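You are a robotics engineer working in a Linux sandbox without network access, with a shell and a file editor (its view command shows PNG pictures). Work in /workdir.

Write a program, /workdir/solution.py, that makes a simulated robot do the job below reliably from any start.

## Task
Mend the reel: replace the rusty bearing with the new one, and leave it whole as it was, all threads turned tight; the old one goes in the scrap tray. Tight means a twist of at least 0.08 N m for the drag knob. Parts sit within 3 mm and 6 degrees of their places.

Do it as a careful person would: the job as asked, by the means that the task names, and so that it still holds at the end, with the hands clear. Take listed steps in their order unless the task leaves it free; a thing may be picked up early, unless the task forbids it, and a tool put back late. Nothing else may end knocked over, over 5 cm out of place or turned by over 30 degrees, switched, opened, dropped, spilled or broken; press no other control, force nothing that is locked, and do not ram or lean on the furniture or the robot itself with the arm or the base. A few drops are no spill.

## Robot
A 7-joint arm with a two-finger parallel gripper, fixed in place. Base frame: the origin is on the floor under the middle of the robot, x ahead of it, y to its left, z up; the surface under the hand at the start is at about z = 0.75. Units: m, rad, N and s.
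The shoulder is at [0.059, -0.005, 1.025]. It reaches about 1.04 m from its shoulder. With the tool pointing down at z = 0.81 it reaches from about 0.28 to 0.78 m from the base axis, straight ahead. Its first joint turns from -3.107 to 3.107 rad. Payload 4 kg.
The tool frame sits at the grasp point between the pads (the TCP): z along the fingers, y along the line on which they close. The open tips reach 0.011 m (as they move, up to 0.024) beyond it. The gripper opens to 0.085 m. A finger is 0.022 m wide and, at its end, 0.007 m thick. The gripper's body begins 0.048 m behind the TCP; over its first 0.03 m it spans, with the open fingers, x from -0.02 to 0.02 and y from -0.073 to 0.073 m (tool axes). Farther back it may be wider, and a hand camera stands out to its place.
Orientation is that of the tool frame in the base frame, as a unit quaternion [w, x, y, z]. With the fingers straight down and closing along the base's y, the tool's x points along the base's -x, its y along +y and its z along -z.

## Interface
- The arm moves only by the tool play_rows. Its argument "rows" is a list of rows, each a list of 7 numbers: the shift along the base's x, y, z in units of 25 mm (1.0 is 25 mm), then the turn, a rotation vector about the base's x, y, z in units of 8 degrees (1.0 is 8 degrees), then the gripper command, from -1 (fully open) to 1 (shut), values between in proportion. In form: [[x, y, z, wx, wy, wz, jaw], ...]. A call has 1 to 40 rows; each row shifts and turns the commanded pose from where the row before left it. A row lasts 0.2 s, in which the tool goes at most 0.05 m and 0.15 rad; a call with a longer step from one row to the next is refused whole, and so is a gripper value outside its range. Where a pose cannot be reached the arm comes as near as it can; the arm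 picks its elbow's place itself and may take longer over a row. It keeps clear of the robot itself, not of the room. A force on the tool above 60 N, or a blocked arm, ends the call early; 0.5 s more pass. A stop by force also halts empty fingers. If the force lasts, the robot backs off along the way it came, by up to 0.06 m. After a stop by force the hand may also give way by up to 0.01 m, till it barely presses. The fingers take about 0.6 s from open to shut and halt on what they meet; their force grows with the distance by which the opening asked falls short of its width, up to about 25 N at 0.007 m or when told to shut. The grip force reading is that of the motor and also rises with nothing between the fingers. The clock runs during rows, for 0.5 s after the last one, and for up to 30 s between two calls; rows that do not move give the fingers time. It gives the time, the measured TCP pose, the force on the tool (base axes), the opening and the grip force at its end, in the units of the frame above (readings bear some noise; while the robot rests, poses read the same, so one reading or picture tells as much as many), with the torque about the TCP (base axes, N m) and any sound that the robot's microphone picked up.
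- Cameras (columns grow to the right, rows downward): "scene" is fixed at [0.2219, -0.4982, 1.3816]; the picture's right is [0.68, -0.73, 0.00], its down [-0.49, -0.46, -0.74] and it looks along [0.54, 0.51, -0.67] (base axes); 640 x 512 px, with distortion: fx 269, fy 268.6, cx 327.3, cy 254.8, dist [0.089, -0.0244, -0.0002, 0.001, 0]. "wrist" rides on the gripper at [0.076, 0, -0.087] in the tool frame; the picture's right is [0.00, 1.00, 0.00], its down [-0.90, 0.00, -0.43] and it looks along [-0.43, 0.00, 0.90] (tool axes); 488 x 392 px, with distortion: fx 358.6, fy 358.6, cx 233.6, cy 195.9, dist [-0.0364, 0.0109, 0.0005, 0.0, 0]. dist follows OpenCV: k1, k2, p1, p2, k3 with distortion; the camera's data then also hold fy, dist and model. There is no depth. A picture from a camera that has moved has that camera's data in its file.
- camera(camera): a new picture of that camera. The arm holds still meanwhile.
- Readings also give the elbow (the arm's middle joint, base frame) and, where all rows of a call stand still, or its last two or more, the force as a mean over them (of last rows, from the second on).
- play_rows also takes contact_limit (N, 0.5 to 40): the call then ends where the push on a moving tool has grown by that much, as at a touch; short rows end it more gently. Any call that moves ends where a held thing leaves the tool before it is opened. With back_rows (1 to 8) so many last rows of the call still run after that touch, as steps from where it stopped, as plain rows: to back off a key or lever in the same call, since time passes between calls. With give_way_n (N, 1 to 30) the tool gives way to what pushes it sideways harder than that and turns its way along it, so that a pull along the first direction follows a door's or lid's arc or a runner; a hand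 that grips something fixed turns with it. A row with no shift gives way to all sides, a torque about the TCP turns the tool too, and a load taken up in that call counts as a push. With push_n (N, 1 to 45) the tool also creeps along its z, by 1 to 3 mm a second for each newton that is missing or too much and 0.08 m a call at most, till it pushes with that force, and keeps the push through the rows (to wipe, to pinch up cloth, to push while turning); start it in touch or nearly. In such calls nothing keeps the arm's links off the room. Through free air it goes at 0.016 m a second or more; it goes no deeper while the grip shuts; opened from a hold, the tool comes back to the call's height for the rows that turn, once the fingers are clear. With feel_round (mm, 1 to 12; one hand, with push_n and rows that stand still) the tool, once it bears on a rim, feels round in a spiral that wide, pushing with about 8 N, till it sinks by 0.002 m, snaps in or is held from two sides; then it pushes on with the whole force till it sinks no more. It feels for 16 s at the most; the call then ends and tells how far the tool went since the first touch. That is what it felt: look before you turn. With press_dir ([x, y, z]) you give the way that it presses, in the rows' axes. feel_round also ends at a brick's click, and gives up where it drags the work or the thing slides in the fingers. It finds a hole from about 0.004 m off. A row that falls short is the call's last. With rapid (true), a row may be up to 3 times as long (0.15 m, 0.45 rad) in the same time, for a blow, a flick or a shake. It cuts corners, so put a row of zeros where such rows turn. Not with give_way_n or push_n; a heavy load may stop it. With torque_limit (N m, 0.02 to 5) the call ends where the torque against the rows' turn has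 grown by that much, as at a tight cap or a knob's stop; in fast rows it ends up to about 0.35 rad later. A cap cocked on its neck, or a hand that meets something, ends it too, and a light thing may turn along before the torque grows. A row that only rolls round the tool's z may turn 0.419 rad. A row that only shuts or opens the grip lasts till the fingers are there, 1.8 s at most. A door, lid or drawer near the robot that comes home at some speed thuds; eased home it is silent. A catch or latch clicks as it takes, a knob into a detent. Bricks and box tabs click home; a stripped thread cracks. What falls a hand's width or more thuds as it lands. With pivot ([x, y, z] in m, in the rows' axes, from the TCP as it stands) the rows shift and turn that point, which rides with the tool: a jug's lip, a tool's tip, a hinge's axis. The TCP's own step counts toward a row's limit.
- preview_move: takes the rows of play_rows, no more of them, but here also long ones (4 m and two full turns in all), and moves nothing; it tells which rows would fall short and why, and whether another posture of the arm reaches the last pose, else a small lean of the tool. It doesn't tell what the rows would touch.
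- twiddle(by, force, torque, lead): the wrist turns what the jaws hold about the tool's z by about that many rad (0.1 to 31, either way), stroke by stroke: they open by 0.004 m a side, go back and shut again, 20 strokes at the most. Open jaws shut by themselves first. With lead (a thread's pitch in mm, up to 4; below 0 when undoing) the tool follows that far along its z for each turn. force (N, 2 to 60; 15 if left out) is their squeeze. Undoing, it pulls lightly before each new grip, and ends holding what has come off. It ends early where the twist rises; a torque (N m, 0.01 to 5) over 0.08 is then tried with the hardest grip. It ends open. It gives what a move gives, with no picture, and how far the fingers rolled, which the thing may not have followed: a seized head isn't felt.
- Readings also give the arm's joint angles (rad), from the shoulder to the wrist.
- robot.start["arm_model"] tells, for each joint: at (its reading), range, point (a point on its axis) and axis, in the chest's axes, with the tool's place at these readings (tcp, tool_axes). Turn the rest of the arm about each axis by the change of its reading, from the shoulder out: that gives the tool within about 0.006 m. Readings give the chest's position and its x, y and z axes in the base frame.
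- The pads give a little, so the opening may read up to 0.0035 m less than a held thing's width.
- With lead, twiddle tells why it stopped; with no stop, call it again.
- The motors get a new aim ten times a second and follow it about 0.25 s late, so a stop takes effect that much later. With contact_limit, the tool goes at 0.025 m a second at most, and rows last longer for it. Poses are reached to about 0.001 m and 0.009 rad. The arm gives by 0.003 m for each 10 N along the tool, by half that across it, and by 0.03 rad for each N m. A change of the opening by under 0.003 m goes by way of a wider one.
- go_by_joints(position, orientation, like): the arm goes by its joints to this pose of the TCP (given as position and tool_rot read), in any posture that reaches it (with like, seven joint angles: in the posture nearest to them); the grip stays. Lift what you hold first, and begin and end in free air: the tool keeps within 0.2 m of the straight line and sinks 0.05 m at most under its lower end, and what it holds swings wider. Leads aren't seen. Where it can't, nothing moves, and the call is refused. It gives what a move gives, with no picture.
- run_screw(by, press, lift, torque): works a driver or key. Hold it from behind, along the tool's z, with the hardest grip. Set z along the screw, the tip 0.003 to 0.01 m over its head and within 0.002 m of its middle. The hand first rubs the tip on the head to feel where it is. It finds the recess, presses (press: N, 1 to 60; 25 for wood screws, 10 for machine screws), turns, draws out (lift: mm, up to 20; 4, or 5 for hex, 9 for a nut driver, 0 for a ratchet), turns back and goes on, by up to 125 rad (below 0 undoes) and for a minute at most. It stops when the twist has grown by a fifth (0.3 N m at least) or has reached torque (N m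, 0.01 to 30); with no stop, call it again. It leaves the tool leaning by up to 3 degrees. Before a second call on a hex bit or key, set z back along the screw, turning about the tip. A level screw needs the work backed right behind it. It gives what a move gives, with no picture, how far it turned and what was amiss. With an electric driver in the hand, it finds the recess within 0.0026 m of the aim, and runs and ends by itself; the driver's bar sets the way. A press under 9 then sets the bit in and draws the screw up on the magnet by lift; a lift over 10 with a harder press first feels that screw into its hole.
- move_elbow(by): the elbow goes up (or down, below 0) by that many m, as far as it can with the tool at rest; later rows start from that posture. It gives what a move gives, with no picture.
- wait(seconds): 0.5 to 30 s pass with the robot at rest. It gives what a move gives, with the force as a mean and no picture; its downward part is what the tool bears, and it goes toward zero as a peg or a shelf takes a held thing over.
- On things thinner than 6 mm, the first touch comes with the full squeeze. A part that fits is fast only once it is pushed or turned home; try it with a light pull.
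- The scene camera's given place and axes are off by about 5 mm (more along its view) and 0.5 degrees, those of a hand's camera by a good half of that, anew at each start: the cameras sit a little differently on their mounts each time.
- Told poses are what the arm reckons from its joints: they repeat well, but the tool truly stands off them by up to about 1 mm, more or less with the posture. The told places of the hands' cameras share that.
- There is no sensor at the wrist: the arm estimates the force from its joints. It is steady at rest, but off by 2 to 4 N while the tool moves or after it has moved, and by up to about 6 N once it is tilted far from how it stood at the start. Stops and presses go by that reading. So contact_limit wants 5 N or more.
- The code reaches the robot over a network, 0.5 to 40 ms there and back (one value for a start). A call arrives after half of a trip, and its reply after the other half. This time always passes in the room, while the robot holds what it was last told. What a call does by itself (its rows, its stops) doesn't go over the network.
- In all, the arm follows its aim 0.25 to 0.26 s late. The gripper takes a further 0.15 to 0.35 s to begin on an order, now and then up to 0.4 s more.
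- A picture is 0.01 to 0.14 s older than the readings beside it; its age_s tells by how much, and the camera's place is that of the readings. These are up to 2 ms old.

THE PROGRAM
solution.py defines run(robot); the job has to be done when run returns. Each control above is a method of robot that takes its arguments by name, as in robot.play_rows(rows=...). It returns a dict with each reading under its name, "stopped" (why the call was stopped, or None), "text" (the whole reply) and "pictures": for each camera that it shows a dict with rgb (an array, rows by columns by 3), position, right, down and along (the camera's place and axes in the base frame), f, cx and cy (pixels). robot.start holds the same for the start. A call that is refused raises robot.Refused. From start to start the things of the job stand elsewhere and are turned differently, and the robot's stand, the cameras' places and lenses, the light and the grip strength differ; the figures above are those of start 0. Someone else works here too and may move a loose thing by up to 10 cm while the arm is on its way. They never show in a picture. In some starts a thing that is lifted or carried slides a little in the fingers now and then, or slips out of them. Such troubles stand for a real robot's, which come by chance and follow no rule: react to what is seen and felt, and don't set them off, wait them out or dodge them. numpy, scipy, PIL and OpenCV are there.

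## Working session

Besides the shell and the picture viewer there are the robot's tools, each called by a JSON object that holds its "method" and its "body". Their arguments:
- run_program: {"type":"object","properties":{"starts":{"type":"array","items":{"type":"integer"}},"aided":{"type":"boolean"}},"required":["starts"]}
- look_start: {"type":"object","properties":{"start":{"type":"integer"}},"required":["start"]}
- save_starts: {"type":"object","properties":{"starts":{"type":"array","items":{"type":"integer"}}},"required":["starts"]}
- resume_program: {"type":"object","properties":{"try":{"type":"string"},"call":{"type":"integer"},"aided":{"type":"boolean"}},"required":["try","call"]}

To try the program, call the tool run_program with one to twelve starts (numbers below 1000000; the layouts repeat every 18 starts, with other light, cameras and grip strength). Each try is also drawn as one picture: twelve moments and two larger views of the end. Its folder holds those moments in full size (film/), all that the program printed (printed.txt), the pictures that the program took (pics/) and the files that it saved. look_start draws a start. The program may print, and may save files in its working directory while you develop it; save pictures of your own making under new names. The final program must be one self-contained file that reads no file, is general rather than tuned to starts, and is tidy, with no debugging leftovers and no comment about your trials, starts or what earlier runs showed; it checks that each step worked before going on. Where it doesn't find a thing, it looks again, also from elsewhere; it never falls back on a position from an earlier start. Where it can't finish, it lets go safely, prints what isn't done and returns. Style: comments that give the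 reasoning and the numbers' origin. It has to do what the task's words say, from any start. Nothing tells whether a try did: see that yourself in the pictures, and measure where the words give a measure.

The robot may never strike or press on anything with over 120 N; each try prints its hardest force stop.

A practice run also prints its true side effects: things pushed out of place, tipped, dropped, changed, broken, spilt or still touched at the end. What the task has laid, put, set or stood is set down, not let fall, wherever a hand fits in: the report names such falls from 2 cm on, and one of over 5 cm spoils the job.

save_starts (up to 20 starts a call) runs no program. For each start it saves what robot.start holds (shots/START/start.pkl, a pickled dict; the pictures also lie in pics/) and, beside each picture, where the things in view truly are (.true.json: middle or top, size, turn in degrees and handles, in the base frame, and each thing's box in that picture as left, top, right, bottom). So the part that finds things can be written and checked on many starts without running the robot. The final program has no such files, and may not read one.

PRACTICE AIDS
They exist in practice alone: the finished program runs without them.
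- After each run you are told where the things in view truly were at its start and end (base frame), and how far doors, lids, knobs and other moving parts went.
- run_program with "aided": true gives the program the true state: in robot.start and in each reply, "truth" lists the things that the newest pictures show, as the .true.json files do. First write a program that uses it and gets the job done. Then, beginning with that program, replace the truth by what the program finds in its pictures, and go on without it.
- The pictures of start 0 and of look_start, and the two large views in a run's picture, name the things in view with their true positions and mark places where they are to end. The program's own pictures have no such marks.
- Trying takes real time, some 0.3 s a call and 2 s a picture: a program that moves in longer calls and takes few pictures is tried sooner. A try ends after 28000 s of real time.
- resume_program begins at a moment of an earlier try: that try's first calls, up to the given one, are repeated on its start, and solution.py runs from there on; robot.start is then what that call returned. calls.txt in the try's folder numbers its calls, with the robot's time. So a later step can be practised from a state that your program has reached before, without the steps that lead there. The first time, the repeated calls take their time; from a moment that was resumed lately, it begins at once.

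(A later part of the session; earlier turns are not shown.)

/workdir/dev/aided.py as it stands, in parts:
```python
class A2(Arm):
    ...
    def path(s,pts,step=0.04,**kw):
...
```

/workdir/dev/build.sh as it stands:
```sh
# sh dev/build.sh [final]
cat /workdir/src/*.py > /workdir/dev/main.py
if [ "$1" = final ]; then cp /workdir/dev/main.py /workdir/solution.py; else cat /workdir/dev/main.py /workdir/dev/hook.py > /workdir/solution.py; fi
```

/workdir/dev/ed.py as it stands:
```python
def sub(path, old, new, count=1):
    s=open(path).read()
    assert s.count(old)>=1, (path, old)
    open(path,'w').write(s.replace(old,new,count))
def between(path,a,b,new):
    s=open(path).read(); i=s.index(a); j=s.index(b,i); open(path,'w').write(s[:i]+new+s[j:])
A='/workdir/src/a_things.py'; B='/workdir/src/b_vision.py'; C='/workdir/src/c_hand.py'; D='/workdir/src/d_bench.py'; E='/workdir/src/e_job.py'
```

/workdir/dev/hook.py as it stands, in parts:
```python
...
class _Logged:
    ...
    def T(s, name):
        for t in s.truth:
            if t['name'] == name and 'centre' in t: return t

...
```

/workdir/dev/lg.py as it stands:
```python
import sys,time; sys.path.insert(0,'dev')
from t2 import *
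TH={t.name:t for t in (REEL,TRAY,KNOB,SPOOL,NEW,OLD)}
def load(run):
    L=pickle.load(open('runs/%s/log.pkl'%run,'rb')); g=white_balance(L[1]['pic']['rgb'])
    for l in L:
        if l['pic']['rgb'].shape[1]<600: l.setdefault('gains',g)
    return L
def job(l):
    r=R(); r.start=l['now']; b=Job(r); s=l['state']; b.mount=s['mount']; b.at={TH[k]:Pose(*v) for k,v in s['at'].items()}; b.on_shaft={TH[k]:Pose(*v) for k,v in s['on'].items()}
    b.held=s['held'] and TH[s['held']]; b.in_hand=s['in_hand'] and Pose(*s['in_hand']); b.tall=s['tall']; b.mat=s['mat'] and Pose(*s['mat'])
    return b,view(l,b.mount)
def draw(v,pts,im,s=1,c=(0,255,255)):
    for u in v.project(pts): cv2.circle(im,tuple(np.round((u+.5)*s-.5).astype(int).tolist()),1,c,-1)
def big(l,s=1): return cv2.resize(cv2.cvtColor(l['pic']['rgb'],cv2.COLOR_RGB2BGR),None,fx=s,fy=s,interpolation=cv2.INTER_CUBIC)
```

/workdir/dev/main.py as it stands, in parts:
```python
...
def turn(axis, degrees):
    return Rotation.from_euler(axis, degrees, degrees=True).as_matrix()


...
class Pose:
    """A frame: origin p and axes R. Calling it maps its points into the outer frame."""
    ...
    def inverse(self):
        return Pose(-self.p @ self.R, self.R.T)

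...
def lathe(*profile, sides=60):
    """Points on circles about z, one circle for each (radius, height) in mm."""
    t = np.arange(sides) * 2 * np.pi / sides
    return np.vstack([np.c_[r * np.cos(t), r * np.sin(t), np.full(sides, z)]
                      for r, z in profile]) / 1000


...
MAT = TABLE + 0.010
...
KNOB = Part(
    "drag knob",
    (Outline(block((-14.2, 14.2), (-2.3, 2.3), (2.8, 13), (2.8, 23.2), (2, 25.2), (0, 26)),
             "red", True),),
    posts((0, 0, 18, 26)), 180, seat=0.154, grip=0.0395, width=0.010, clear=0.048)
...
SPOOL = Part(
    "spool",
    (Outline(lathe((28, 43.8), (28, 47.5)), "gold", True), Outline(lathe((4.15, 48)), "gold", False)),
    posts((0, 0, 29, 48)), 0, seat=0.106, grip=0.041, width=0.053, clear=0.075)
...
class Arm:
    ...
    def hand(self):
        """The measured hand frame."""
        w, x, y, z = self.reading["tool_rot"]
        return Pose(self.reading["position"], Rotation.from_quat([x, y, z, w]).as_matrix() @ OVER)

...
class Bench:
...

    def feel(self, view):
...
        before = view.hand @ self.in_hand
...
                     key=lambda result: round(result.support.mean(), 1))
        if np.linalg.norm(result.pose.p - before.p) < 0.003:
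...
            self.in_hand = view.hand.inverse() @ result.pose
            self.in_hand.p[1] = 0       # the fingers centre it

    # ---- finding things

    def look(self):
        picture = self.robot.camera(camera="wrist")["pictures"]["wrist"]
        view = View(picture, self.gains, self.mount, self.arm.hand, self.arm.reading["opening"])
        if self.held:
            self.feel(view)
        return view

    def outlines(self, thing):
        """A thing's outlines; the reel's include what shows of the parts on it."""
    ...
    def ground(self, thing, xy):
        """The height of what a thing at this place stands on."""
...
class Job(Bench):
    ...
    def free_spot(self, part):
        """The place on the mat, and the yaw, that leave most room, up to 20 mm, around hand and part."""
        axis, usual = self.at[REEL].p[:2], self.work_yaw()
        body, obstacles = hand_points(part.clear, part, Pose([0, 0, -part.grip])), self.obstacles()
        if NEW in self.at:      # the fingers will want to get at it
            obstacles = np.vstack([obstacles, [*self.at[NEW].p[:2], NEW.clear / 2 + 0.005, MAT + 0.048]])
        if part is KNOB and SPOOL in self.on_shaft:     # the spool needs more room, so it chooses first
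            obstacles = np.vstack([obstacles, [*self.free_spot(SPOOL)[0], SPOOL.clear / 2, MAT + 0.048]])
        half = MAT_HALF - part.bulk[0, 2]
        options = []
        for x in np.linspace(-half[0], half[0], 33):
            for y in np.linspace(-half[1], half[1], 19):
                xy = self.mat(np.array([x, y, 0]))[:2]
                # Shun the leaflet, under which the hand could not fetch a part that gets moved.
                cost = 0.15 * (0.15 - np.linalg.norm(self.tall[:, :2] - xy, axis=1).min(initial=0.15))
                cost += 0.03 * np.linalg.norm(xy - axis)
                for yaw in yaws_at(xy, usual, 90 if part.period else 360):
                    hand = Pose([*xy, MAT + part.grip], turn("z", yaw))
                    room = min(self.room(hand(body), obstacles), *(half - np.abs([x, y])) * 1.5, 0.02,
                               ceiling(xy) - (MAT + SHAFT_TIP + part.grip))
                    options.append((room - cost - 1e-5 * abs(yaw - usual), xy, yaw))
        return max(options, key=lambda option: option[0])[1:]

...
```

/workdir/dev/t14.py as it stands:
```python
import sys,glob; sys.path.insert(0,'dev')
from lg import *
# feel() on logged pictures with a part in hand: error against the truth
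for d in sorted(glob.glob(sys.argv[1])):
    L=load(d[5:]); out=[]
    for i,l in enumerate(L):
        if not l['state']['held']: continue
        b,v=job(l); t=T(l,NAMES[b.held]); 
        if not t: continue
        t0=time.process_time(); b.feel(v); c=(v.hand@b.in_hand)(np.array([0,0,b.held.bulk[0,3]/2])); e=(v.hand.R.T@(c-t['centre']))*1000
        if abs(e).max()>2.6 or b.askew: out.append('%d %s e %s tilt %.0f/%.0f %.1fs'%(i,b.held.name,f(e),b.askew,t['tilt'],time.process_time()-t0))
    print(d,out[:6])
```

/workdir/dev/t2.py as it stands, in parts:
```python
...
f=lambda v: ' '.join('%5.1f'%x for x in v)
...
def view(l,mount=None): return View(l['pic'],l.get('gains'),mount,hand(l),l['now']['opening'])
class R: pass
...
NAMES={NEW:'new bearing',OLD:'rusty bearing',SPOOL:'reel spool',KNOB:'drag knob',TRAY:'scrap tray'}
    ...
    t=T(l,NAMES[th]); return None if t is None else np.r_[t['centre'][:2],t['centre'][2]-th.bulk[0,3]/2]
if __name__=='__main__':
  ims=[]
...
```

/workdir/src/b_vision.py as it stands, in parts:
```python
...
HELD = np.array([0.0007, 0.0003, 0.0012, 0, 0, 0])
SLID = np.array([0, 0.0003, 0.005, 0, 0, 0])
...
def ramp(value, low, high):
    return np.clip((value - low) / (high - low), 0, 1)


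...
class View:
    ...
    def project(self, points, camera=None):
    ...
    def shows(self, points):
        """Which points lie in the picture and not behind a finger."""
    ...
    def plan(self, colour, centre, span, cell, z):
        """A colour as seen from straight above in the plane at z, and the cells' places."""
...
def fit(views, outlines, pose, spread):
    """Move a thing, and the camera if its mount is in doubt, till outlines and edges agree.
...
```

View /workdir/dev/m1.png

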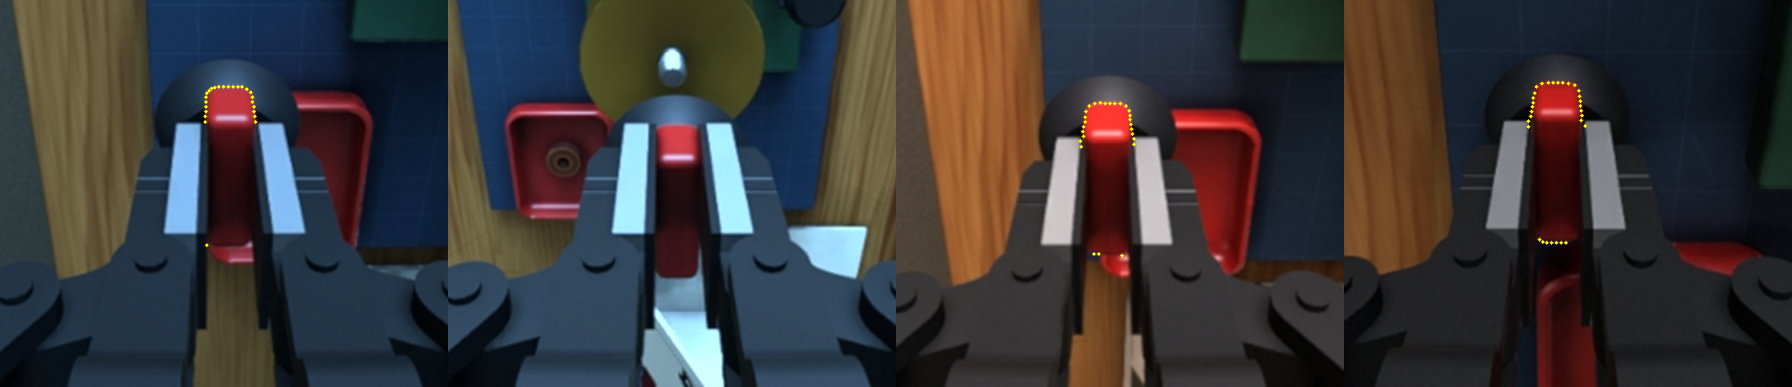

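```bash
cd /workdir && cat > /tmp/e4.py <<'EOF'
import sys; sys.path.insert(0,'/workdir/dev')
from ed import *
between(D,'''    def feel(self, view):''','''    # ---- finding things''','''    def feel(self, view):
        """See how far the part has slid down in the fingers; if it fits nowhere, it sits askew."""
        before = view.hand @ self.in_hand
        result = max((fit([view], self.held.outlines, before @ Pose([0, 0, -drop]), SLID)
                      for drop in np.arange(0, 0.021, 0.005)),
                     key=lambda result: round(result.support.mean(), 1))
        if np.linalg.norm(result.pose.p - before.p) < 0.003:
            result = fit([view], self.held.outlines, before, HELD)
        self.askew = result.support.mean() < 0.4
        if not self.askew:
            self.in_hand = view.hand.inverse() @ result.pose
            self.in_hand.p[1] = 0       # the fingers centre it

''')
sub(B,'''ASKEW = np.array([0.004, 0.0003, 0.005, 0, 0.15, 0])
''','')
sub(E,'''room - cost - 3e-5 * abs(yaw - usual)''','''room - cost - 1e-5 * abs(yaw - usual)''')
EOF
python3 /tmp/e4.py && sh dev/build.sh && sed -i 's/abs(b.in_hand.tilt-t\[.tilt.\])>3/b.askew/; s/b.in_hand.tilt,t\[/b.askew,t[/' dev/t14.py && python3 dev/t14.py 'runs/0[12][089]*' | grep -v '\[\]' | cut -c1-330
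```

```text
Traceback (most recent call last):
  File "/workdir/dev/t14.py", line 5, in <module>
    L=load(d[5:]); out=[]
  File "/workdir/dev/lg.py", line 5, in load
    L=pickle.load(open('runs/%s/log.pkl'%run,'rb')); g=white_balance(L[1]['pic']['rgb'])
                  ~~~~^^^^^^^^^^^^^^^^^^^^^^^^^^^^
FileNotFoundError: [Errno 2] No such file or directory: 'runs/010_start0/log.pkl'
```

```bash
cd /workdir && for p in 'runs/018*' 'runs/020*' 'runs/029*'; do python3 dev/t14.py "$p" | grep -v '\[\]' | cut -c1-330; done
```

```text
runs/018_start103 ['7 drag knob e   0.4   0.6  -3.0 tilt 0/0 0.0s']
runs/018_start107 ['11 spool e  -2.6   1.0  -0.6 tilt 0/0 0.1s', '20 new bearing e  -2.6   0.8   0.1 tilt 0/0 0.1s', '21 new bearing e  -2.9   1.0  -0.3 tilt 0/0 0.1s', '25 spool e  -2.9   0.8   0.2 tilt 0/0 0.1s', '26 spool e  -2.8   1.6  -0.0 tilt 0/0 0.1s', '31 drag knob e  -2.8   1.0  -0.8 tilt 0/0 0.1s']
runs/020_start118 ['25 spool e  13.9   1.8  10.9 tilt 1/35 0.1s', '26 spool e  16.6   1.5   8.7 tilt 1/43 0.1s', '27 spool e  16.5   1.6   8.5 tilt 1/43 0.1s', '28 spool e  16.7   1.6   8.8 tilt 1/43 0.1s', '29 spool e  16.7   1.2   8.7 tilt 1/43 0.1s', '30 spool e  16.4   2.0   8.0 tilt 1/43 0.1s']
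runs/029_start135 ['8 drag knob e  -3.5  -0.3  -2.5 tilt 0/0 0.0s', '30 drag knob e -10.4  -0.2   0.2 tilt 1/0 0.0s', '31 drag knob e -12.6   0.0   3.6 tilt 0/0 0.0s', '32 drag knob e -12.9  -0.4   4.1 tilt 0/0 0.0s', '33 drag knob e -13.8  -0.4   3.4 tilt 0/0 0.0s', '34 drag knob e -12.3  -0.1   3.9 tilt 0/0 0.0s']
runs/029_start146 ['7 drag knob e   0.4   0.5  -3.7 tilt 0/0 0.1s', '8 drag knob e   0.5   0.4  -3.8 tilt 0/0 0.1s']
runs/029_start149 ['8 drag knob e  -3.7   0.4   4.5 tilt 0/0 0.0s']
```

{"method": "run_program", "body": {"starts": [150,151,152,153,154,155,156,157,158,159,160,161], "aided": true}}

```text
start 150: the program ran to its end; ended at 423 s after 189 calls; force stops 0; side effects: none; picture: runs/030_start150/film.png
truly, at the start (base frame, m): new bearing middle [0.61, -0.285, 0.771], turned -90.0 degrees; reel spool middle [0.575, -0.42, 0.89], turned -90.0 degrees; drag knob middle [0.575, -0.42, 0.927], turned -90.0 degrees; scrap tray top [0.51, -0.555, 0.764], turned -90.0 degrees
truly, at the end (base frame, m): reel spool middle [0.575, -0.419, 0.89], turned -90.0 degrees; drag knob middle [0.575, -0.419, 0.927], turned -90.0 degrees; rusty bearing middle [0.509, -0.553, 0.767], turned -90.0 degrees; scrap tray top [0.509, -0.555, 0.764], turned -90.0 degrees; fishing reel middle [0.589, -0.416, 0.842], turned -90.0 degrees; reel work board middle [0.565, -0.42, 0.761], turned -90.0 degrees; scrap tray middle [0.509, -0.555, 0.768], turned -90.0 degrees; scale hook middle [0.731, -0.433, 0.757], turned to -0.1 degrees (shut -100.0, open 100.0); battery lid middle [0.8, -0.434, 0.778], turned to -0.0 degrees (shut 0.0, open 120.0)
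truly, parts that move: scale hook turns from -100 (shut) to 100 (open) degrees: -0.1 at the start, -0.1 to -0.1 on the way, -0.1 at the end; battery lid turns from 0 (shut) to 120 (open) degrees: -0 at the start, -0 to -0 on the way, -0 at the end; scale power button slides from 0 (shut) to 2 (open) mm: -0 at the start, -0 to -0 on the way, -0 at the end; scale zero button slides from 0 (shut) to 2 (open) mm: -0 at the start, -0 to -0 on the way, -0 at the end; scale unit button slides from 0 (shut) to 2 (open) mm: -0 at the start, -0 to -0 on the way, -0 at the end; scale ring turns from -100 (shut) to 100 (open) degrees: 15.1 at the start, 15.1 to 15.1 on the way, 15.1 at the end; load stem slides from -1 (shut) to 6 (open) mm: -0 at the start, -0 to -0 on the way, -0 at the end; battery lid catch turns from 0 (shut) to 30 (open) degrees: -0 at the start, -0 to -0 on the way, -0 at the end
The reel is mended, and the rusty bearing lies in the tray.
189 423.5 end, cpu 10

start 151: the program ran to its end; ended at 393 s after 187 calls; force stops 0; side effects: none; picture: runs/030_start151/film.png
truly, at the start (base frame, m): new bearing middle [0.56, -0.135, 0.771], turned -90.0 degrees; reel spool middle [0.525, -0.27, 0.89], turned -90.0 degrees; drag knob middle [0.525, -0.27, 0.927], turned -90.0 degrees; scrap tray top [0.46, -0.405, 0.764], turned -90.0 degrees
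truly, at the end (base frame, m): reel spool middle [0.525, -0.269, 0.89], turned -90.0 degrees; drag knob middle [0.525, -0.269, 0.927], turned -90.0 degrees; rusty bearing middle [0.459, -0.397, 0.767], turned -91.0 degrees; scrap tray top [0.46, -0.404, 0.764], turned -90.0 degrees; fishing reel middle [0.539, -0.266, 0.842], turned -90.0 degrees; reel work board middle [0.515, -0.269, 0.761], turned -90.0 degrees; scrap tray middle [0.46, -0.404, 0.768], turned -90.0 degrees; scale hook middle [0.681, -0.283, 0.757], turned to -0.1 degrees (shut -100.0, open 100.0)
truly, parts that move: scale hook turns from -100 (shut) to 100 (open) degrees: -0.1 at the start, -0.1 to -0.1 on the way, -0.1 at the end; battery lid turns from 0 (shut) to 120 (open) degrees: -0 at the start, -0 to -0 on the way, -0 at the end; scale power button slides from 0 (shut) to 2 (open) mm: -0 at the start, -0 to -0 on the way, -0 at the end; scale zero button slides from 0 (shut) to 2 (open) mm: -0 at the start, -0 to -0 on the way, -0 at the end; scale unit button slides from 0 (shut) to 2 (open) mm: -0 at the start, -0 to -0 on the way, -0 at the end; scale ring turns from -100 (shut) to 100 (open) degrees: 15.1 at the start, 15.1 to 15.1 on the way, 15.1 at the end; load stem slides from -1 (shut) to 6 (open) mm: -0 at the start, -0 to -0 on the way, -0 at the end; battery lid catch turns from 0 (shut) to 30 (open) degrees: -0 at the start, -0 to -0 on the way, -0 at the end
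 68 143.1 feel drag knob 0.3 0.0 -45.0 true ('-0.5 -0.1 -43.8', 1)
The reel is mended, and the rusty bearing lies in the tray.
187 393.2 end, cpu 9

start 152: the program ran to its end; ended at 418 s after 195 calls; force stops 0; side effects: none; picture: runs/030_start152/film.png
truly, at the start (base frame, m): new bearing middle [0.61, -0.235, 0.771], turned -90.0 degrees; reel spool middle [0.575, -0.37, 0.89], turned -90.0 degrees; drag knob middle [0.575, -0.37, 0.927], turned -90.0 degrees; scrap tray top [0.51, -0.505, 0.764], turned -90.0 degrees
truly, at the end (base frame, m): reel spool middle [0.575, -0.37, 0.89], turned -90.0 degrees; drag knob middle [0.575, -0.371, 0.927], turned 90.0 degrees; rusty bearing middle [0.51, -0.505, 0.767], turned -90.0 degrees; scrap tray top [0.51, -0.505, 0.764], turned -90.0 degrees; fishing reel middle [0.589, -0.367, 0.842], turned -90.0 degrees; reel work board middle [0.565, -0.37, 0.761], turned -90.0 degrees; scrap tray middle [0.51, -0.505, 0.768], turned -90.0 degrees; scale hook middle [0.731, -0.383, 0.757], turned to -0.1 degrees (shut -100.0, open 100.0)
truly, parts that move: scale hook turns from -100 (shut) to 100 (open) degrees: -0.1 at the start, -0.1 to -0.1 on the way, -0.1 at the end; battery lid turns from 0 (shut) to 120 (open) degrees: -0 at the start, -0 to -0 on the way, -0 at the end; scale zero button slides from 0 (shut) to 2 (open) mm: -0 at the start, -0 to -0 on the way, -0 at the end; scale power button slides from 0 (shut) to 2 (open) mm: -0 at the start, -0 to -0 on the way, -0 at the end; scale unit button slides from 0 (shut) to 2 (open) mm: -0 at the start, -0 to -0 on the way, -0 at the end; scale ring turns from -100 (shut) to 100 (open) degrees: 15.1 at the start, 15.1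 to 15.1 on the way, 15.1 at the end; load stem slides from -1 (shut) to 6 (open) mm: -0 at the start, -0 to -0 on the way, -0 at the end; battery lid catch turns from 0 (shut) to 30 (open) degrees: -0 at the start, -0 to -0 on the way, -0 at the end
100 210.1 feel old bearing -0.5 0.0 -16.8 true ('-0.4 0.8 -17.1', 0)
The reel is mended, and the rusty bearing lies in the tray.
195 417.8 end, cpu 10

start 153: the program ran to its end; ended at 459 s after 194 calls; force stops 0; side effects: none; picture: runs/030_start153/film.png
truly, at the start (base frame, m): new bearing middle [0.71, -0.135, 0.771], turned -90.0 degrees; reel spool middle [0.675, -0.27, 0.89], turned -90.0 degrees; drag knob middle [0.675, -0.27, 0.927], turned -90.0 degrees; scrap tray top [0.61, -0.405, 0.764], turned -90.0 degrees
truly, at the end (base frame, m): reel spool middle [0.674, -0.27, 0.89], turned -90.0 degrees; drag knob middle [0.675, -0.27, 0.927], turned 90.0 degrees; rusty bearing middle [0.609, -0.405, 0.767], turned -90.0 degrees; scrap tray top [0.61, -0.405, 0.764], turned -90.0 degrees; fishing reel middle [0.689, -0.267, 0.842], turned -90.0 degrees; reel work board middle [0.665, -0.27, 0.761], turned -90.0 degrees; scrap tray middle [0.61, -0.405, 0.768], turned -90.0 degrees; scale hook middle [0.831, -0.283, 0.757], turned to -0.1 degrees (shut -100.0, open 100.0)
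truly, parts that move: scale hook turns from -100 (shut) to 100 (open) degrees: -0.1 at the start, -0.1 to -0.1 on the way, -0.1 at the end; battery lid turns from 0 (shut) to 120 (open) degrees: -0 at the start, -0 to -0 on the way, -0 at the end; scale power button slides from 0 (shut) to 2 (open) mm: -0 at the start, -0 to -0 on the way, -0 at the end; scale zero button slides from 0 (shut) to 2 (open) mm: -0 at the start, -0 to -0 on the way, -0 at the end; scale unit button slides from 0 (shut) to 2 (open) mm: -0 at the start, -0 to -0 on the way, -0 at the end; scale ring turns from -100 (shut) to 100 (open) degrees: 15.1 at the start, 15.1 to 15.1 on the way, 15.1 at the end; load stem slides from -1 (shut) to 6 (open) mm: -0 at the start, -0 to -0 on the way, -0 at the end; battery lid catch turns from 0 (shut) to 30 (open) degrees: -0 at the start, -0 to -0 on the way, -0 at the end
The reel is mended, and the rusty bearing lies in the tray.
194 459.4 end, cpu 10

start 154: the program ran to its end; ended at 427 s after 187 calls; force stops 0; side effects: none; picture: runs/030_start154/film.png
truly, at the start (base frame, m): new bearing middle [0.66, -0.185, 0.771], turned -90.0 degrees; reel spool middle [0.625, -0.32, 0.89], turned -90.0 degrees; drag knob middle [0.625, -0.32, 0.927], turned -90.0 degrees; scrap tray top [0.56, -0.455, 0.764], turned -90.0 degrees
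truly, at the end (base frame, m): reel spool middle [0.625, -0.32, 0.89], turned -89.0 degrees; drag knob middle [0.625, -0.32, 0.927], turned -90.0 degrees; rusty bearing middle [0.561, -0.454, 0.767], turned -89.0 degrees; scrap tray top [0.56, -0.455, 0.764], turned -90.0 degrees; fishing reel middle [0.639, -0.317, 0.842], turned -90.0 degrees; reel work board middle [0.615, -0.32, 0.761], turned -90.0 degrees; scrap tray middle [0.56, -0.455, 0.768], turned -90.0 degrees; scale hook middle [0.781, -0.333, 0.757], turned to -0.1 degrees (shut -100.0, open 100.0)
truly, parts that move: scale hook turns from -100 (shut) to 100 (open) degrees: -0.1 at the start, -0.1 to -0.1 on the way, -0.1 at the end; battery lid turns from 0 (shut) to 120 (open) degrees: -0 at the start, -0 to -0 on the way, -0 at the end; scale power button slides from 0 (shut) to 2 (open) mm: -0 at the start, -0 to -0 on the way, -0 at the end; scale zero button slides from 0 (shut) to 2 (open) mm: -0 at the start, -0 to -0 on the way, -0 at the end; scale unit button slides from 0 (shut) to 2 (open) mm: -0 at the start, -0 to -0 on the way, -0 at the end; scale ring turns from -100 (shut) to 100 (open) degrees: 15.1 at the start, 15.1 to 15.1 on the way, 15.1 at the end; load stem slides from -1 (shut) to 6 (open) mm: -0 at the start, -0 to -0 on the way, -0 at the end; battery lid catch turns from 0 (shut) to 30 (open) degrees: -0 at the start, -0 to -0 on the way, -0 at the end
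 80 189.6 feel spool 0.2 0.0 -47.7 true ('-0.1 0.2 -48.5', 0)
The reel is mended, and the rusty bearing lies in the tray.
187 426.5 end, cpu 10

start 155: the program ran to its end; ended at 421 s after 187 calls; force stops 0; side effects: none; picture: runs/030_start155/film.png
truly, at the start (base frame, m): new bearing middle [0.71, -0.135, 0.771], turned -90.0 degrees; reel spool middle [0.675, -0.27, 0.89], turned -90.0 degrees; drag knob middle [0.675, -0.27, 0.927], turned -90.0 degrees; scrap tray top [0.635, -0.099, 0.764], turned -166.0 degrees; scrap tray middle [0.635, -0.099, 0.768], turned -166.0 degrees; fishing reel middle [0.689, -0.267, 0.842], turned -90.0 degrees
truly, at the end (base frame, m): reel spool middle [0.675, -0.27, 0.89], turned -90.0 degrees; drag knob middle [0.675, -0.27, 0.927], turned -90.0 degrees; rusty bearing middle [0.635, -0.099, 0.767], turned -76.0 degrees; scrap tray top [0.635, -0.099, 0.764], turned -166.0 degrees; fishing reel middle [0.689, -0.267, 0.842], turned -90.0 degrees; reel work board middle [0.665, -0.27, 0.761], turned -90.0 degrees; scrap tray middle [0.635, -0.099, 0.768], turned -166.0 degrees; scale hook middle [0.831, -0.283, 0.757], turned to -0.1 degrees (shut -100.0, open 100.0)
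truly, parts that move: scale hook turns from -100 (shut) to 100 (open) degrees: -0.1 at the start, -0.1 to -0.1 on the way, -0.1 at the end; battery lid turns from 0 (shut) to 120 (open) degrees: -0 at the start, -0 to -0 on the way, -0 at the end; scale zero button slides from 0 (shut) to 2 (open) mm: -0 at the start, -0 to -0 on the way, -0 at the end; scale power button slides from 0 (shut) to 2 (open) mm: -0 at the start, -0 to -0 on the way, -0 at the end; scale unit button slides from 0 (shut) to 2 (open) mm: -0 at the start, -0 to -0 on the way, -0 at the end; scale ring turns from -100 (shut) to 100 (open) degrees: 15.1 at the start, 15.1 to 15.1 on the way, 15.1 at the end; load stem slides from -1 (shut) to 6 (open) mm: -0 at the start, -0 to -0 on the way, -0 at the end; battery lid catch turns from 0 (shut) to 30 (open) degrees: -0 at the start, -0 to -0 on the way, -0 at the end
The reel is mended, and the rusty bearing lies in the tray.
187 421.2 end, cpu 9

start 156: the program ran to its end; ended at 434 s after 191 calls; force stops 0; side effects: none; picture: runs/030_start156/film.png
truly, at the start (base frame, m): new bearing middle [0.66, -0.235, 0.771], turned -90.0 degrees; reel spool middle [0.625, -0.37, 0.89], turned -90.0 degrees; drag knob middle [0.625, -0.37, 0.927], turned -90.0 degrees; scrap tray top [0.56, -0.505, 0.764], turned -90.0 degrees
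truly, at the end (base frame, m): reel spool middle [0.625, -0.37, 0.89], turned -91.0 degrees; drag knob middle [0.624, -0.37, 0.927], turned 90.0 degrees; rusty bearing middle [0.56, -0.505, 0.767], turned -90.0 degrees; scrap tray top [0.559, -0.505, 0.764], turned -90.0 degrees; fishing reel middle [0.638, -0.367, 0.842], turned -90.0 degrees; reel work board middle [0.614, -0.37, 0.761], turned -90.0 degrees; scrap tray middle [0.559, -0.505, 0.768], turned -90.0 degrees; scale hook middle [0.781, -0.383, 0.757], turned to -0.1 degrees (shut -100.0, open 100.0)
truly, parts that move: battery lid turns from 0 (shut) to 120 (open) degrees: -0 at the start, -0 to -0 on the way, -0 at the end; scale hook turns from -100 (shut) to 100 (open) degrees: -0.1 at the start, -0.1 to -0.1 on the way, -0.1 at the end; scale zero button slides from 0 (shut) to 2 (open) mm: -0 at the start, -0 to -0 on the way, -0 at the end; scale power button slides from 0 (shut) to 2 (open) mm: -0 at the start, -0 to -0 on the way, -0 at the end; scale unit button slides from 0 (shut) to 2 (open) mm: -0 at the start, -0 to -0 on the way, -0 at the end; scale ring turns from -100 (shut) to 100 (open) degrees: 15.1 at the start, 15.1 to 15.1 on the way, 15.1 at the end; load stem slides from -1 (shut) to 6 (open) mm: -0 at the start, -0 to -0 on the way, -0 at the end; battery lid catch turns from 0 (shut) to 30 (open) degrees: -0 at the start, -0 to -0 on the way, -0 at the end
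The reel is mended, and the rusty bearing lies in the tray.
191 434.4 end, cpu 10

start 157: the program ran to its end; ended at 444 s after 191 calls; force stops 0; side effects: none; picture: runs/030_start157/film.png
truly, at the start (base frame, m): new bearing middle [0.66, -0.235, 0.771], turned -90.0 degrees; reel spool middle [0.625, -0.37, 0.89], turned -90.0 degrees; drag knob middle [0.625, -0.37, 0.927], turned -90.0 degrees; scrap tray top [0.56, -0.505, 0.764], turned -90.0 degrees
truly, at the end (base frame, m): reel spool middle [0.626, -0.371, 0.89], turned -90.0 degrees; drag knob middle [0.625, -0.371, 0.927], turned 90.0 degrees; rusty bearing middle [0.564, -0.505, 0.767], turned -89.0 degrees; scrap tray top [0.562, -0.506, 0.764], turned -89.0 degrees; fishing reel middle [0.639, -0.367, 0.842], turned -90.0 degrees; reel work board middle [0.615, -0.37, 0.761], turned -90.0 degrees; scrap tray middle [0.562, -0.506, 0.768], turned -89.0 degrees; scale hook middle [0.781, -0.383, 0.757], turned to -0.1 degrees (shut -100.0, open 100.0)
truly, parts that move: scale hook turns from -100 (shut) to 100 (open) degrees: -0.1 at the start, -0.1 to -0.1 on the way, -0.1 at the end; battery lid turns from 0 (shut) to 120 (open) degrees: -0 at the start, -0 to -0 on the way, -0 at the end; scale power button slides from 0 (shut) to 2 (open) mm: -0 at the start, -0 to -0 on the way, -0 at the end; scale zero button slides from 0 (shut) to 2 (open) mm: -0 at the start, -0 to -0 on the way, -0 at the end; scale unit button slides from 0 (shut) to 2 (open) mm: -0 at the start, -0 to -0 on the way, -0 at the end; scale ring turns from -100 (shut) to 100 (open) degrees: 15.1 at the start, 15.1 to 15.1 on the way, 15.1 at the end; load stem slides from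 -1 (shut) to 6 (open) mm: -0 at the start, -0 to -0 on the way, -0 at the end; battery lid catch turns from 0 (shut) to 30 (open) degrees: -0 at the start, -0 to -0 on the way, -0 at the end
The reel is mended, and the rusty bearing lies in the tray.
191 443.6 end, cpu 10

start 158: the program ran to its end; ended at 428 s after 192 calls; force stops 0; side effects: none; picture: runs/030_start158/film.png
truly, at the start (base frame, m): new bearing middle [0.66, -0.185, 0.771], turned -90.0 degrees; reel spool middle [0.625, -0.32, 0.89], turned -90.0 degrees; drag knob middle [0.625, -0.32, 0.927], turned -90.0 degrees; scrap tray top [0.56, -0.455, 0.764], turned -90.0 degrees
truly, at the end (base frame, m): reel spool middle [0.625, -0.32, 0.89], turned -90.0 degrees; drag knob middle [0.625, -0.319, 0.927], turned 89.0 degrees; rusty bearing middle [0.561, -0.454, 0.767], turned -91.0 degrees; scrap tray top [0.56, -0.455, 0.764], turned -90.0 degrees; fishing reel middle [0.639, -0.316, 0.842], turned -90.0 degrees; reel work board middle [0.615, -0.32, 0.761], turned -90.0 degrees; scrap tray middle [0.56, -0.455, 0.768], turned -90.0 degrees; scale hook middle [0.781, -0.333, 0.757], turned to -0.1 degrees (shut -100.0, open 100.0)
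truly, parts that move: scale hook turns from -100 (shut) to 100 (open) degrees: -0.1 at the start, -0.1 to -0.1 on the way, -0.1 at the end; battery lid turns from 0 (shut) to 120 (open) degrees: -0 at the start, -0 to -0 on the way, -0 at the end; scale power button slides from 0 (shut) to 2 (open) mm: -0 at the start, -0 to -0 on the way, -0 at the end; scale zero button slides from 0 (shut) to 2 (open) mm: -0 at the start, -0 to -0 on the way, -0 at the end; scale unit button slides from 0 (shut) to 2 (open) mm: -0 at the start, -0 to -0 on the way, -0 at the end; scale ring turns from -100 (shut) to 100 (open) degrees: 15.1 at the start, 15.1 to 15.1 on the way, 15.1 at the end; load stem slides from -1 (shut) to 6 (open) mm: -0 at the start, -0 to -0 on the way, -0 at the end; battery lid catch turns from 0 (shut) to 30 (open) degrees: -0 at the start, -0 to -0 on the way, -0 at the end
The reel is mended, and the rusty bearing lies in the tray.
192 428.3 end, cpu 10

start 159: the program ran to its end; ended at 439 s after 200 calls; force stops 0; side effects: none; picture: runs/030_start159/film.png
truly, at the start (base frame, m): new bearing middle [0.66, -0.135, 0.771], turned -90.0 degrees; reel spool middle [0.625, -0.27, 0.89], turned -90.0 degrees; drag knob middle [0.625, -0.27, 0.927], turned -90.0 degrees; scrap tray top [0.56, -0.405, 0.764], turned -90.0 degrees
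truly, at the end (base frame, m): reel spool middle [0.625, -0.27, 0.89], turned -90.0 degrees; drag knob middle [0.625, -0.27, 0.927], turned 89.0 degrees; rusty bearing middle [0.56, -0.397, 0.767], turned -90.0 degrees; scrap tray top [0.56, -0.405, 0.764], turned -90.0 degrees; fishing reel middle [0.639, -0.267, 0.842], turned -90.0 degrees; reel work board middle [0.615, -0.27, 0.761], turned -90.0 degrees; scrap tray middle [0.56, -0.405, 0.768], turned -90.0 degrees; scale hook middle [0.781, -0.283, 0.757], turned to -0.1 degrees (shut -100.0, open 100.0)
truly, parts that move: battery lid turns from 0 (shut) to 120 (open) degrees: -0 at the start, -0 to -0 on the way, -0 at the end; scale hook turns from -100 (shut) to 100 (open) degrees: -0.1 at the start, -0.1 to -0.1 on the way, -0.1 at the end; scale power button slides from 0 (shut) to 2 (open) mm: -0 at the start, -0 to -0 on the way, -0 at the end; scale zero button slides from 0 (shut) to 2 (open) mm: -0 at the start, -0 to -0 on the way, -0 at the end; scale unit button slides from 0 (shut) to 2 (open) mm: -0 at the start, -0 to -0 on the way, -0 at the end; scale ring turns from -100 (shut) to 100 (open) degrees: 15.1 at the start, 15.1 to 15.1 on the way, 15.1 at the end; load stem slides from -1 (shut) to 6 (open) mm: -0 at the start, -0 to -0 on the way, -0 at the end; battery lid catch turns from 0 (shut) to 30 (open) degrees: -0 at the start, -0 to -0 on the way, -0 at the end
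146 306.8 feel drag knob -0.6 0.0 -43.6 true ('-0.2 -0.0 -43.4', 0)
The reel is mended, and the rusty bearing lies in the tray.
200 438.7 end, cpu 10

start 160: the program ran to its end; ended at 406 s after 191 calls; force stops 0; side effects: none; picture: runs/030_start160/film.png
truly, at the start (base frame, m): new bearing middle [0.56, -0.185, 0.771], turned -90.0 degrees; reel spool middle [0.525, -0.32, 0.89], turned -90.0 degrees; drag knob middle [0.525, -0.32, 0.927], turned -90.0 degrees; scrap tray top [0.46, -0.455, 0.764], turned -90.0 degrees; scrap tray middle [0.46, -0.455, 0.768], turned -90.0 degrees; fishing reel middle [0.539, -0.317, 0.842], turned -90.0 degrees; reel work board middle [0.515, -0.32, 0.761], turned -90.0 degrees
truly, at the end (base frame, m): reel spool middle [0.524, -0.32, 0.89], turned -90.0 degrees; drag knob middle [0.525, -0.32, 0.927], turned -90.0 degrees; rusty bearing middle [0.46, -0.455, 0.767], turned -90.0 degrees; scrap tray top [0.46, -0.455, 0.764], turned -90.0 degrees; fishing reel middle [0.539, -0.317, 0.842], turned -90.0 degrees; reel work board middle [0.515, -0.32, 0.761], turned -90.0 degrees; scrap tray middle [0.46, -0.455, 0.768], turned -90.0 degrees; scale hook middle [0.681, -0.333, 0.757], turned to -0.1 degrees (shut -100.0, open 100.0)
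truly, parts that move: scale hook turns from -100 (shut) to 100 (open) degrees: -0.1 at the start, -0.1 to -0.1 on the way, -0.1 at the end; battery lid turns from 0 (shut) to 120 (open) degrees: -0 at the start, -0 to -0 on the way, -0 at the end; scale power button slides from 0 (shut) to 2 (open) mm: -0 at the start, -0 to -0 on the way, -0 at the end; scale zero button slides from 0 (shut) to 2 (open) mm: -0 at the start, -0 to -0 on the way, -0 at the end; scale unit button slides from 0 (shut) to 2 (open) mm: -0 at the start, -0 to -0 on the way, -0 at the end; load stem slides from -1 (shut) to 6 (open) mm: -0 at the start, -0 to -0 on the way, -0 at the end; battery lid catch turns from 0 (shut) to 30 (open) degrees: -0 at the start, -0 to -0 on the way, -0 at the end; scale ring turns from -100 (shut) to 100 (open) degrees: 15.1 at the start, 15.1 to 15.1 on the way, 15.1 at the end
The reel is mended, and the rusty bearing lies in the tray.
191 405.6 end, cpu 10

start 161: the program ran to its end; ended at 418 s after 187 calls; force stops 0; side effects: none; picture: runs/030_start161/film.png
truly, at the start (base frame, m): new bearing middle [0.66, -0.185, 0.771], turned -90.0 degrees; reel spool middle [0.625, -0.32, 0.89], turned -90.0 degrees; drag knob middle [0.625, -0.32, 0.927], turned -90.0 degrees; scrap tray top [0.56, -0.455, 0.764], turned -90.0 degrees
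truly, at the end (base frame, m): reel spool middle [0.625, -0.32, 0.89], turned -90.0 degrees; drag knob middle [0.625, -0.32, 0.927], turned -90.0 degrees; rusty bearing middle [0.561, -0.454, 0.767], turned -90.0 degrees; scrap tray top [0.56, -0.456, 0.764], turned -90.0 degrees; fishing reel middle [0.639, -0.316, 0.842], turned -90.0 degrees; reel work board middle [0.615, -0.32, 0.761], turned -90.0 degrees; scrap tray middle [0.56, -0.456, 0.768], turned -90.0 degrees; scale hook middle [0.781, -0.333, 0.757], turned to -0.1 degrees (shut -100.0, open 100.0)
truly, parts that move: scale hook turns from -100 (shut) to 100 (open) degrees: -0.1 at the start, -0.1 to -0.1 on the way, -0.1 at the end; battery lid turns from 0 (shut) to 120 (open) degrees: -0 at the start, -0 to -0 on the way, -0 at the end; scale power button slides from 0 (shut) to 2 (open) mm: -0 at the start, -0 to -0 on the way, -0 at the end; scale zero button slides from 0 (shut) to 2 (open) mm: -0 at the start, -0 to -0 on the way, -0 at the end; scale unit button slides from 0 (shut) to 2 (open) mm: -0 at the start, -0 to -0 on the way, -0 at the end; scale ring turns from -100 (shut) to 100 (open) degrees: 15.1 at the start, 15.1 to 15.1 on the way, 15.1 at the end; load stem slides from -1 (shut) to 6 (open) mm: -0 at the start, -0 to -0 on the way, -0 at the end; battery lid catch turns from 0 (shut) to 30 (open) degrees: -0 at the start, -0 to -0 on the way, -0 at the end
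The reel is mended, and the rusty bearing lies in the tray.
187 417.8 end, cpu 9
```

```bash
cd /workdir && cp -r src /tmp/src_v5
cat > dev/t17.py <<'EOF'
import sys,glob; sys.path.insert(0,'dev')
from lg import *
# true pose of the new bearing in the last picture that shows it, against the spool's final axis
for d in sorted(glob.glob(sys.argv[1])):
    L=pickle.load(open(d+'/log.pkl','rb')); n=[T(l,'new bearing') for l in L if T(l,'new bearing')][-1]; s=[T(l,'drag knob') for l in L if T(l,'drag knob')][-1]
    print(d[-3:],f((np.array(n['centre'])-[*s['centre'][:2],.8795])*1000),n['tilt'],end=' | ')
EOF
python3 dev/t17.py 'runs/030*'; echo
cat > dev/top.py <<'EOF'
import sys,glob; sys.path.insert(0,'dev')
from lg import *
PIECES={KNOB:((KNOB.outlines[0].points,'red'),(lathe((18,0),(15,11),sides=20),'grey')),
        SPOOL:((lathe((24.5,19),(24.5,43.8),sides=20),'lime'),(lathe((29,0),(29,19),sides=20),'gold'),(lathe((28,43.8),(28,47.5),sides=20),'gold'))}
RESTS={KNOB:(0,122,180),SPOOL:(0,90,180)}
def extra(v):
    hue,sat,val=cv2.split(cv2.cvtColor(v.rgb,cv2.COLOR_RGB2HSV))
    v.colour['lime']=ramp(abs(hue-78),22,18)*ramp(sat,.32,.48)*ramp(val,.03,.07); v.colour['grey']=ramp(sat,.38,.24)
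def likeness(view,part,pose):
    eye=pose.inverse()(view.camera.p)[2]
    pieces=sorted(PIECES[part],key=lambda p:-abs(np.clip(eye,p[0][:,2].min(),p[0][:,2].max())-eye))
    hulls=[view.project(pose(p)) for p,_ in pieces]; uv=np.vstack(hulls); pad=int(np.ptp(uv,axis=0).max()/8)+1
    (x0,y0),(x1,y1)=np.clip([uv.min(0)-pad,uv.max(0)+pad],0,view.size).astype(int)
    if min(x1-x0,y1-y0)<4*pad: return 0
    names=sorted({c for _,c in pieces}); paint=np.zeros((y1-y0,x1-x0),np.uint8)
    for h,(_,c) in zip(hulls,pieces): cv2.fillConvexPoly(paint,cv2.convexHull(np.int32((h-[x0,y0])*16)),1+names.index(c),shift=4)
    near=cv2.dilate(paint,np.ones((2*pad+1,2*pad+1)))>0; out=[]
    for k,c in enumerate(names,1):
        seen=view.colour[c][y0:y1,x0:x1]; both=seen[paint==k].sum(); out.append(both/(seen[near].sum()+(paint==k).sum()-both+.01*near.sum()))
    return np.mean(out)
def tumbled(view,part,ground):
    marker,colour=PIECES[part][0]; pts=np.vstack([p for p,_ in PIECES[part]])
    depth=view.camera.p[2]-MAT; centre=view.camera(np.array([0,0,-depth/view.camera.R[2,2]]))
    seen,xy=view.plan(colour,centre,depth,.003,MAT+.015); seen=cv2.GaussianBlur(seen,(0,0),2)-cv2.GaussianBlur(seen,(0,0),6)
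    peaks=np.argwhere((seen==maximum_filter(seen,11))&(seen>.04)); peaks=sorted(peaks,key=lambda p:-seen[tuple(p)])[:8]
    res=[]
    for p in peaks:
        for tilt in RESTS[part]:
            def pose(x):
                Rm=turn('ZX',[x[2],tilt]); return Pose([*(x[:2]-(Rm@marker.mean(0))[:2]),ground(x[:2])-(pts@Rm[2]).min()],Rm)
            sc=lambda x: likeness(view,part,pose(x))
            x=max((np.r_[xy[tuple(p)],y] for y in range(0,360,30)),key=sc); best=sc(x)
            for step in (8,4,2,1):
                while True:
                    y=max((x+step*d for d in np.vstack([np.diag([.001,.001,3]),-np.diag([.001,.001,3])])),key=sc); s=sc(y)
                    if s<=best: break
                    x,best=y,s
            res.append((best,tilt,pose(x)))
    return sorted(res,key=lambda r:-r[0])
if __name__=='__main__':
  for d in sorted(glob.glob(sys.argv[1])):
    L=load(d[5:]); n=0
    for i,l in enumerate(L):
        if i<6: continue
        for th in (KNOB,SPOOL):
            t=T(l,NAMES[th])
            if t and (t['tilt']>40)==(sys.argv[2]=='1') and .7<t['centre'][2]<.8 and not l['state']['held']:
                b,v=job(l); c=np.array([t['centre']])
                if not v.shows(c)[0]: continue
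                n+=1
                if n>int(sys.argv[3]): continue
                extra(v); t0=time.process_time(); r=tumbled(v,th,lambda xy:b.ground(th,xy))
                e=lambda r: (r[2](np.array([0,0,th.bulk[0,3]/2]))-c[0])*1000
                print(d[-3:],i,th.name[:5],t['tilt'],'|',' | '.join('%.2f t%d e%.0f'%(x[0],x[1],np.linalg.norm(e(x))) for x in r[:4]),'| yaw',r and '%.0f'%((r[0][2].yaw-t['yaw']+90)%180-90),'%.1fs'%(time.process_time()-t0))
EOF
python3 dev/top.py 'runs/021*' 1 9
```

```text
150   0.0  -1.0  -0.5 0 | 151   0.0   0.0  -0.5 0 | 152   0.0   0.0  -0.5 0 | 153  -1.0   0.0  -0.5 0 | 154   0.0   0.0  -0.5 0 | 155   0.0  -1.0  -0.5 0 | 156   0.0   0.0  -0.5 0 | 157   1.0   0.0  -0.5 0 | 158   0.0  -1.0  -0.5 0 | 159   0.0   0.0  -0.5 0 | 160  -1.0   0.0  -0.5 0 | 161   0.0   0.0  -0.5 0 | 
131 14 drag  122 | 0.79 t122 e1 | 0.44 t0 e11 | 0.32 t180 e11 | 0.12 t122 e229 | yaw -2 0.4s
131 15 drag  122 | 0.86 t122 e1 | 0.41 t0 e11 | 0.37 t180 e12 | yaw 1 0.1s
131 16 drag  114 | 0.47 t180 e9 | 0.44 t122 e3 | 0.16 t0 e17 | yaw 66 0.2s
131 17 drag  122 | 0.46 t122 e1 | 0.46 t180 e4 | 0.16 t0 e14 | yaw -6 0.2s
131 18 drag  122 | 0.55 t122 e4 | 0.33 t0 e12 | 0.28 t180 e4 | yaw -27 0.1s
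131 19 drag  122 | 0.65 t122 e1 | 0.44 t0 e5 | 0.40 t180 e311 | 0.38 t122 e295 | yaw 0 0.6s
131 20 drag  122 | 0.46 t180 e4 | 0.40 t122 e7 | 0.16 t0 e13 | yaw 51 0.2s
131 21 drag  122 | 0.77 t122 e1 | 0.58 t122 e292 | 0.58 t122 e286 | 0.48 t0 e10 | yaw -9 0.4s
131 22 drag  122 | 0.47 t180 e7 | 0.40 t122 e6 | 0.17 t0 e13 | yaw 45 0.1s
132 7 drag  122 | 0.68 t122 e1 | 0.41 t180 e12 | 0.39 t0 e11 | 0.28 t122 e71 | yaw 0 0.7s
132 8 drag  122 | 0.69 t122 e1 | 0.42 t180 e133 | 0.40 t180 e12 | 0.39 t180 e110 | yaw 0 0.8s
132 9 drag  122 | 0.66 t122 e1 | 0.54 t122 e233 | 0.48 t0 e220 | 0.43 t180 e255 | yaw -6 1.0s
132 10 drag  122 | 0.69 t122 e1 | 0.40 t180 e122 | 0.40 t180 e122 | 0.39 t180 e10 | yaw 0 0.9s
132 11 drag  121 | 0.64 t122 e1 | 0.40 t180 e12 | 0.37 t122 e93 | 0.34 t0 e10 | yaw 1 0.8s
132 12 drag  122 | 0.69 t122 e1 | 0.43 t180 e108 | 0.43 t180 e108 | 0.43 t180 e108 | yaw 1 0.9s
132 13 drag  122 | 0.75 t122 e1 | 0.44 t122 e81 | 0.40 t122 e118 | 0.35 t0 e67 | yaw -2 0.7s
132 14 drag  122 | 0.68 t122 e1 | 0.45 t122 e92 | 0.44 t122 e120 | 0.44 t180 e140 | yaw 4 1.2s
133 14 spool 180 | 0.62 t180 e2 | 0.60 t0 e9 | 0.24 t90 e15 | yaw -65 0.2s
133 15 spool 180 |  | yaw [] 0.0s
133 16 spool 180 | 0.45 t180 e1 | 0.44 t0 e5 | 0.20 t90 e34 | yaw -65 0.3s
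133 17 spool 180 |  | yaw [] 0.0s
133 18 spool 180 |  | yaw [] 0.0s
133 19 spool 180 | 0.56 t0 e5 | 0.53 t180 e2 | 0.23 t90 e25 | yaw -53 0.3s
133 20 spool 180 | 0.61 t0 e6 | 0.61 t180 e2 | 0.27 t90 e12 | yaw -77 0.2s
133 21 spool 180 | 0.58 t180 e3 | 0.53 t0 e8 | 0.26 t90 e12 | yaw 7 0.2s
133 22 spool 180 | 0.62 t180 e2 | 0.59 t0 e8 | 0.34 t90 e34 | yaw -8 0.2s
134 7 drag  122 | 0.75 t122 e2 | 0.46 t0 e12 | 0.28 t122 e102 | 0.28 t122 e159 | yaw 2 0.8s
134 8 drag  122 | 0.82 t122 e1 | 0.40 t0 e9 | 0.35 t180 e5 | 0.32 t122 e130 | yaw -1 0.8s
134 9 drag  122 | 0.82 t122 e1 | 0.39 t0 e10 | 0.38 t180 e7 | yaw 2 0.2s
134 10 drag  122 | 0.79 t122 e2 | 0.42 t180 e10 | 0.35 t0 e12 | yaw 2 0.3s
134 11 drag  122 | 0.81 t122 e2 | 0.40 t0 e9 | 0.36 t180 e8 | 0.13 t0 e138 | yaw 5 0.3s
134 12 drag  122 | 0.82 t122 e1 | 0.41 t0 e10 | 0.37 t180 e11 | 0.29 t122 e122 | yaw -1 0.5s
134 13 drag  122 | 0.74 t122 e1 | 0.38 t0 e13 | 0.36 t0 e90 | 0.35 t122 e99 | yaw 2 0.4s
134 14 drag  122 | 0.79 t122 e2 | 0.42 t0 e11 | 0.31 t0 e96 | 0.30 t122 e137 | yaw 2 0.6s
134 15 drag  122 | 0.77 t122 e2 | 0.38 t0 e13 | 0.35 t0 e94 | 0.32 t180 e8 | yaw -1 0.5s
137 7 drag  180 | 0.65 t180 e2 | 0.37 t122 e8 | 0.29 t122 e176 | 0.28 t122 e163 | yaw 9 1.0s
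137 8 drag  180 | 0.39 t122 e385 | 0.36 t122 e322 | 0.32 t122 e149 | 0.31 t180 e312 | yaw -63 1.2s
137 10 drag  180 | 0.39 t180 e24 | 0.37 t122 e30 | 0.29 t122 e141 | 0.28 t0 e15 | yaw 87 0.9s
137 11 drag  180 | 0.37 t122 e321 | 0.37 t122 e388 | 0.34 t180 e310 | 0.32 t122 e151 | yaw -69 1.2s
137 13 drag  180 | 0.39 t122 e33 | 0.33 t180 e26 | 0.30 t122 e162 | 0.28 t122 e151 | yaw 33 1.0s
137 14 drag  180 | 0.55 t122 e409 | 0.48 t180 e417 | 0.45 t0 e384 | yaw 48 0.3s
137 16 drag  180 | 0.49 t122 e22 | 0.46 t180 e16 | 0.28 t0 e14 | 0.28 t122 e143 | yaw 63 0.9s
137 17 drag  180 | 0.67 t180 e1 | 0.67 t180 e1 | 0.39 t122 e10 | 0.37 t122 e11 | yaw 3 0.9s
138 19 drag  122 | 0.47 t122 e498 | 0.45 t122 e10 | 0.43 t122 e492 | 0.38 t0 e412 | yaw -33 0.6s
```

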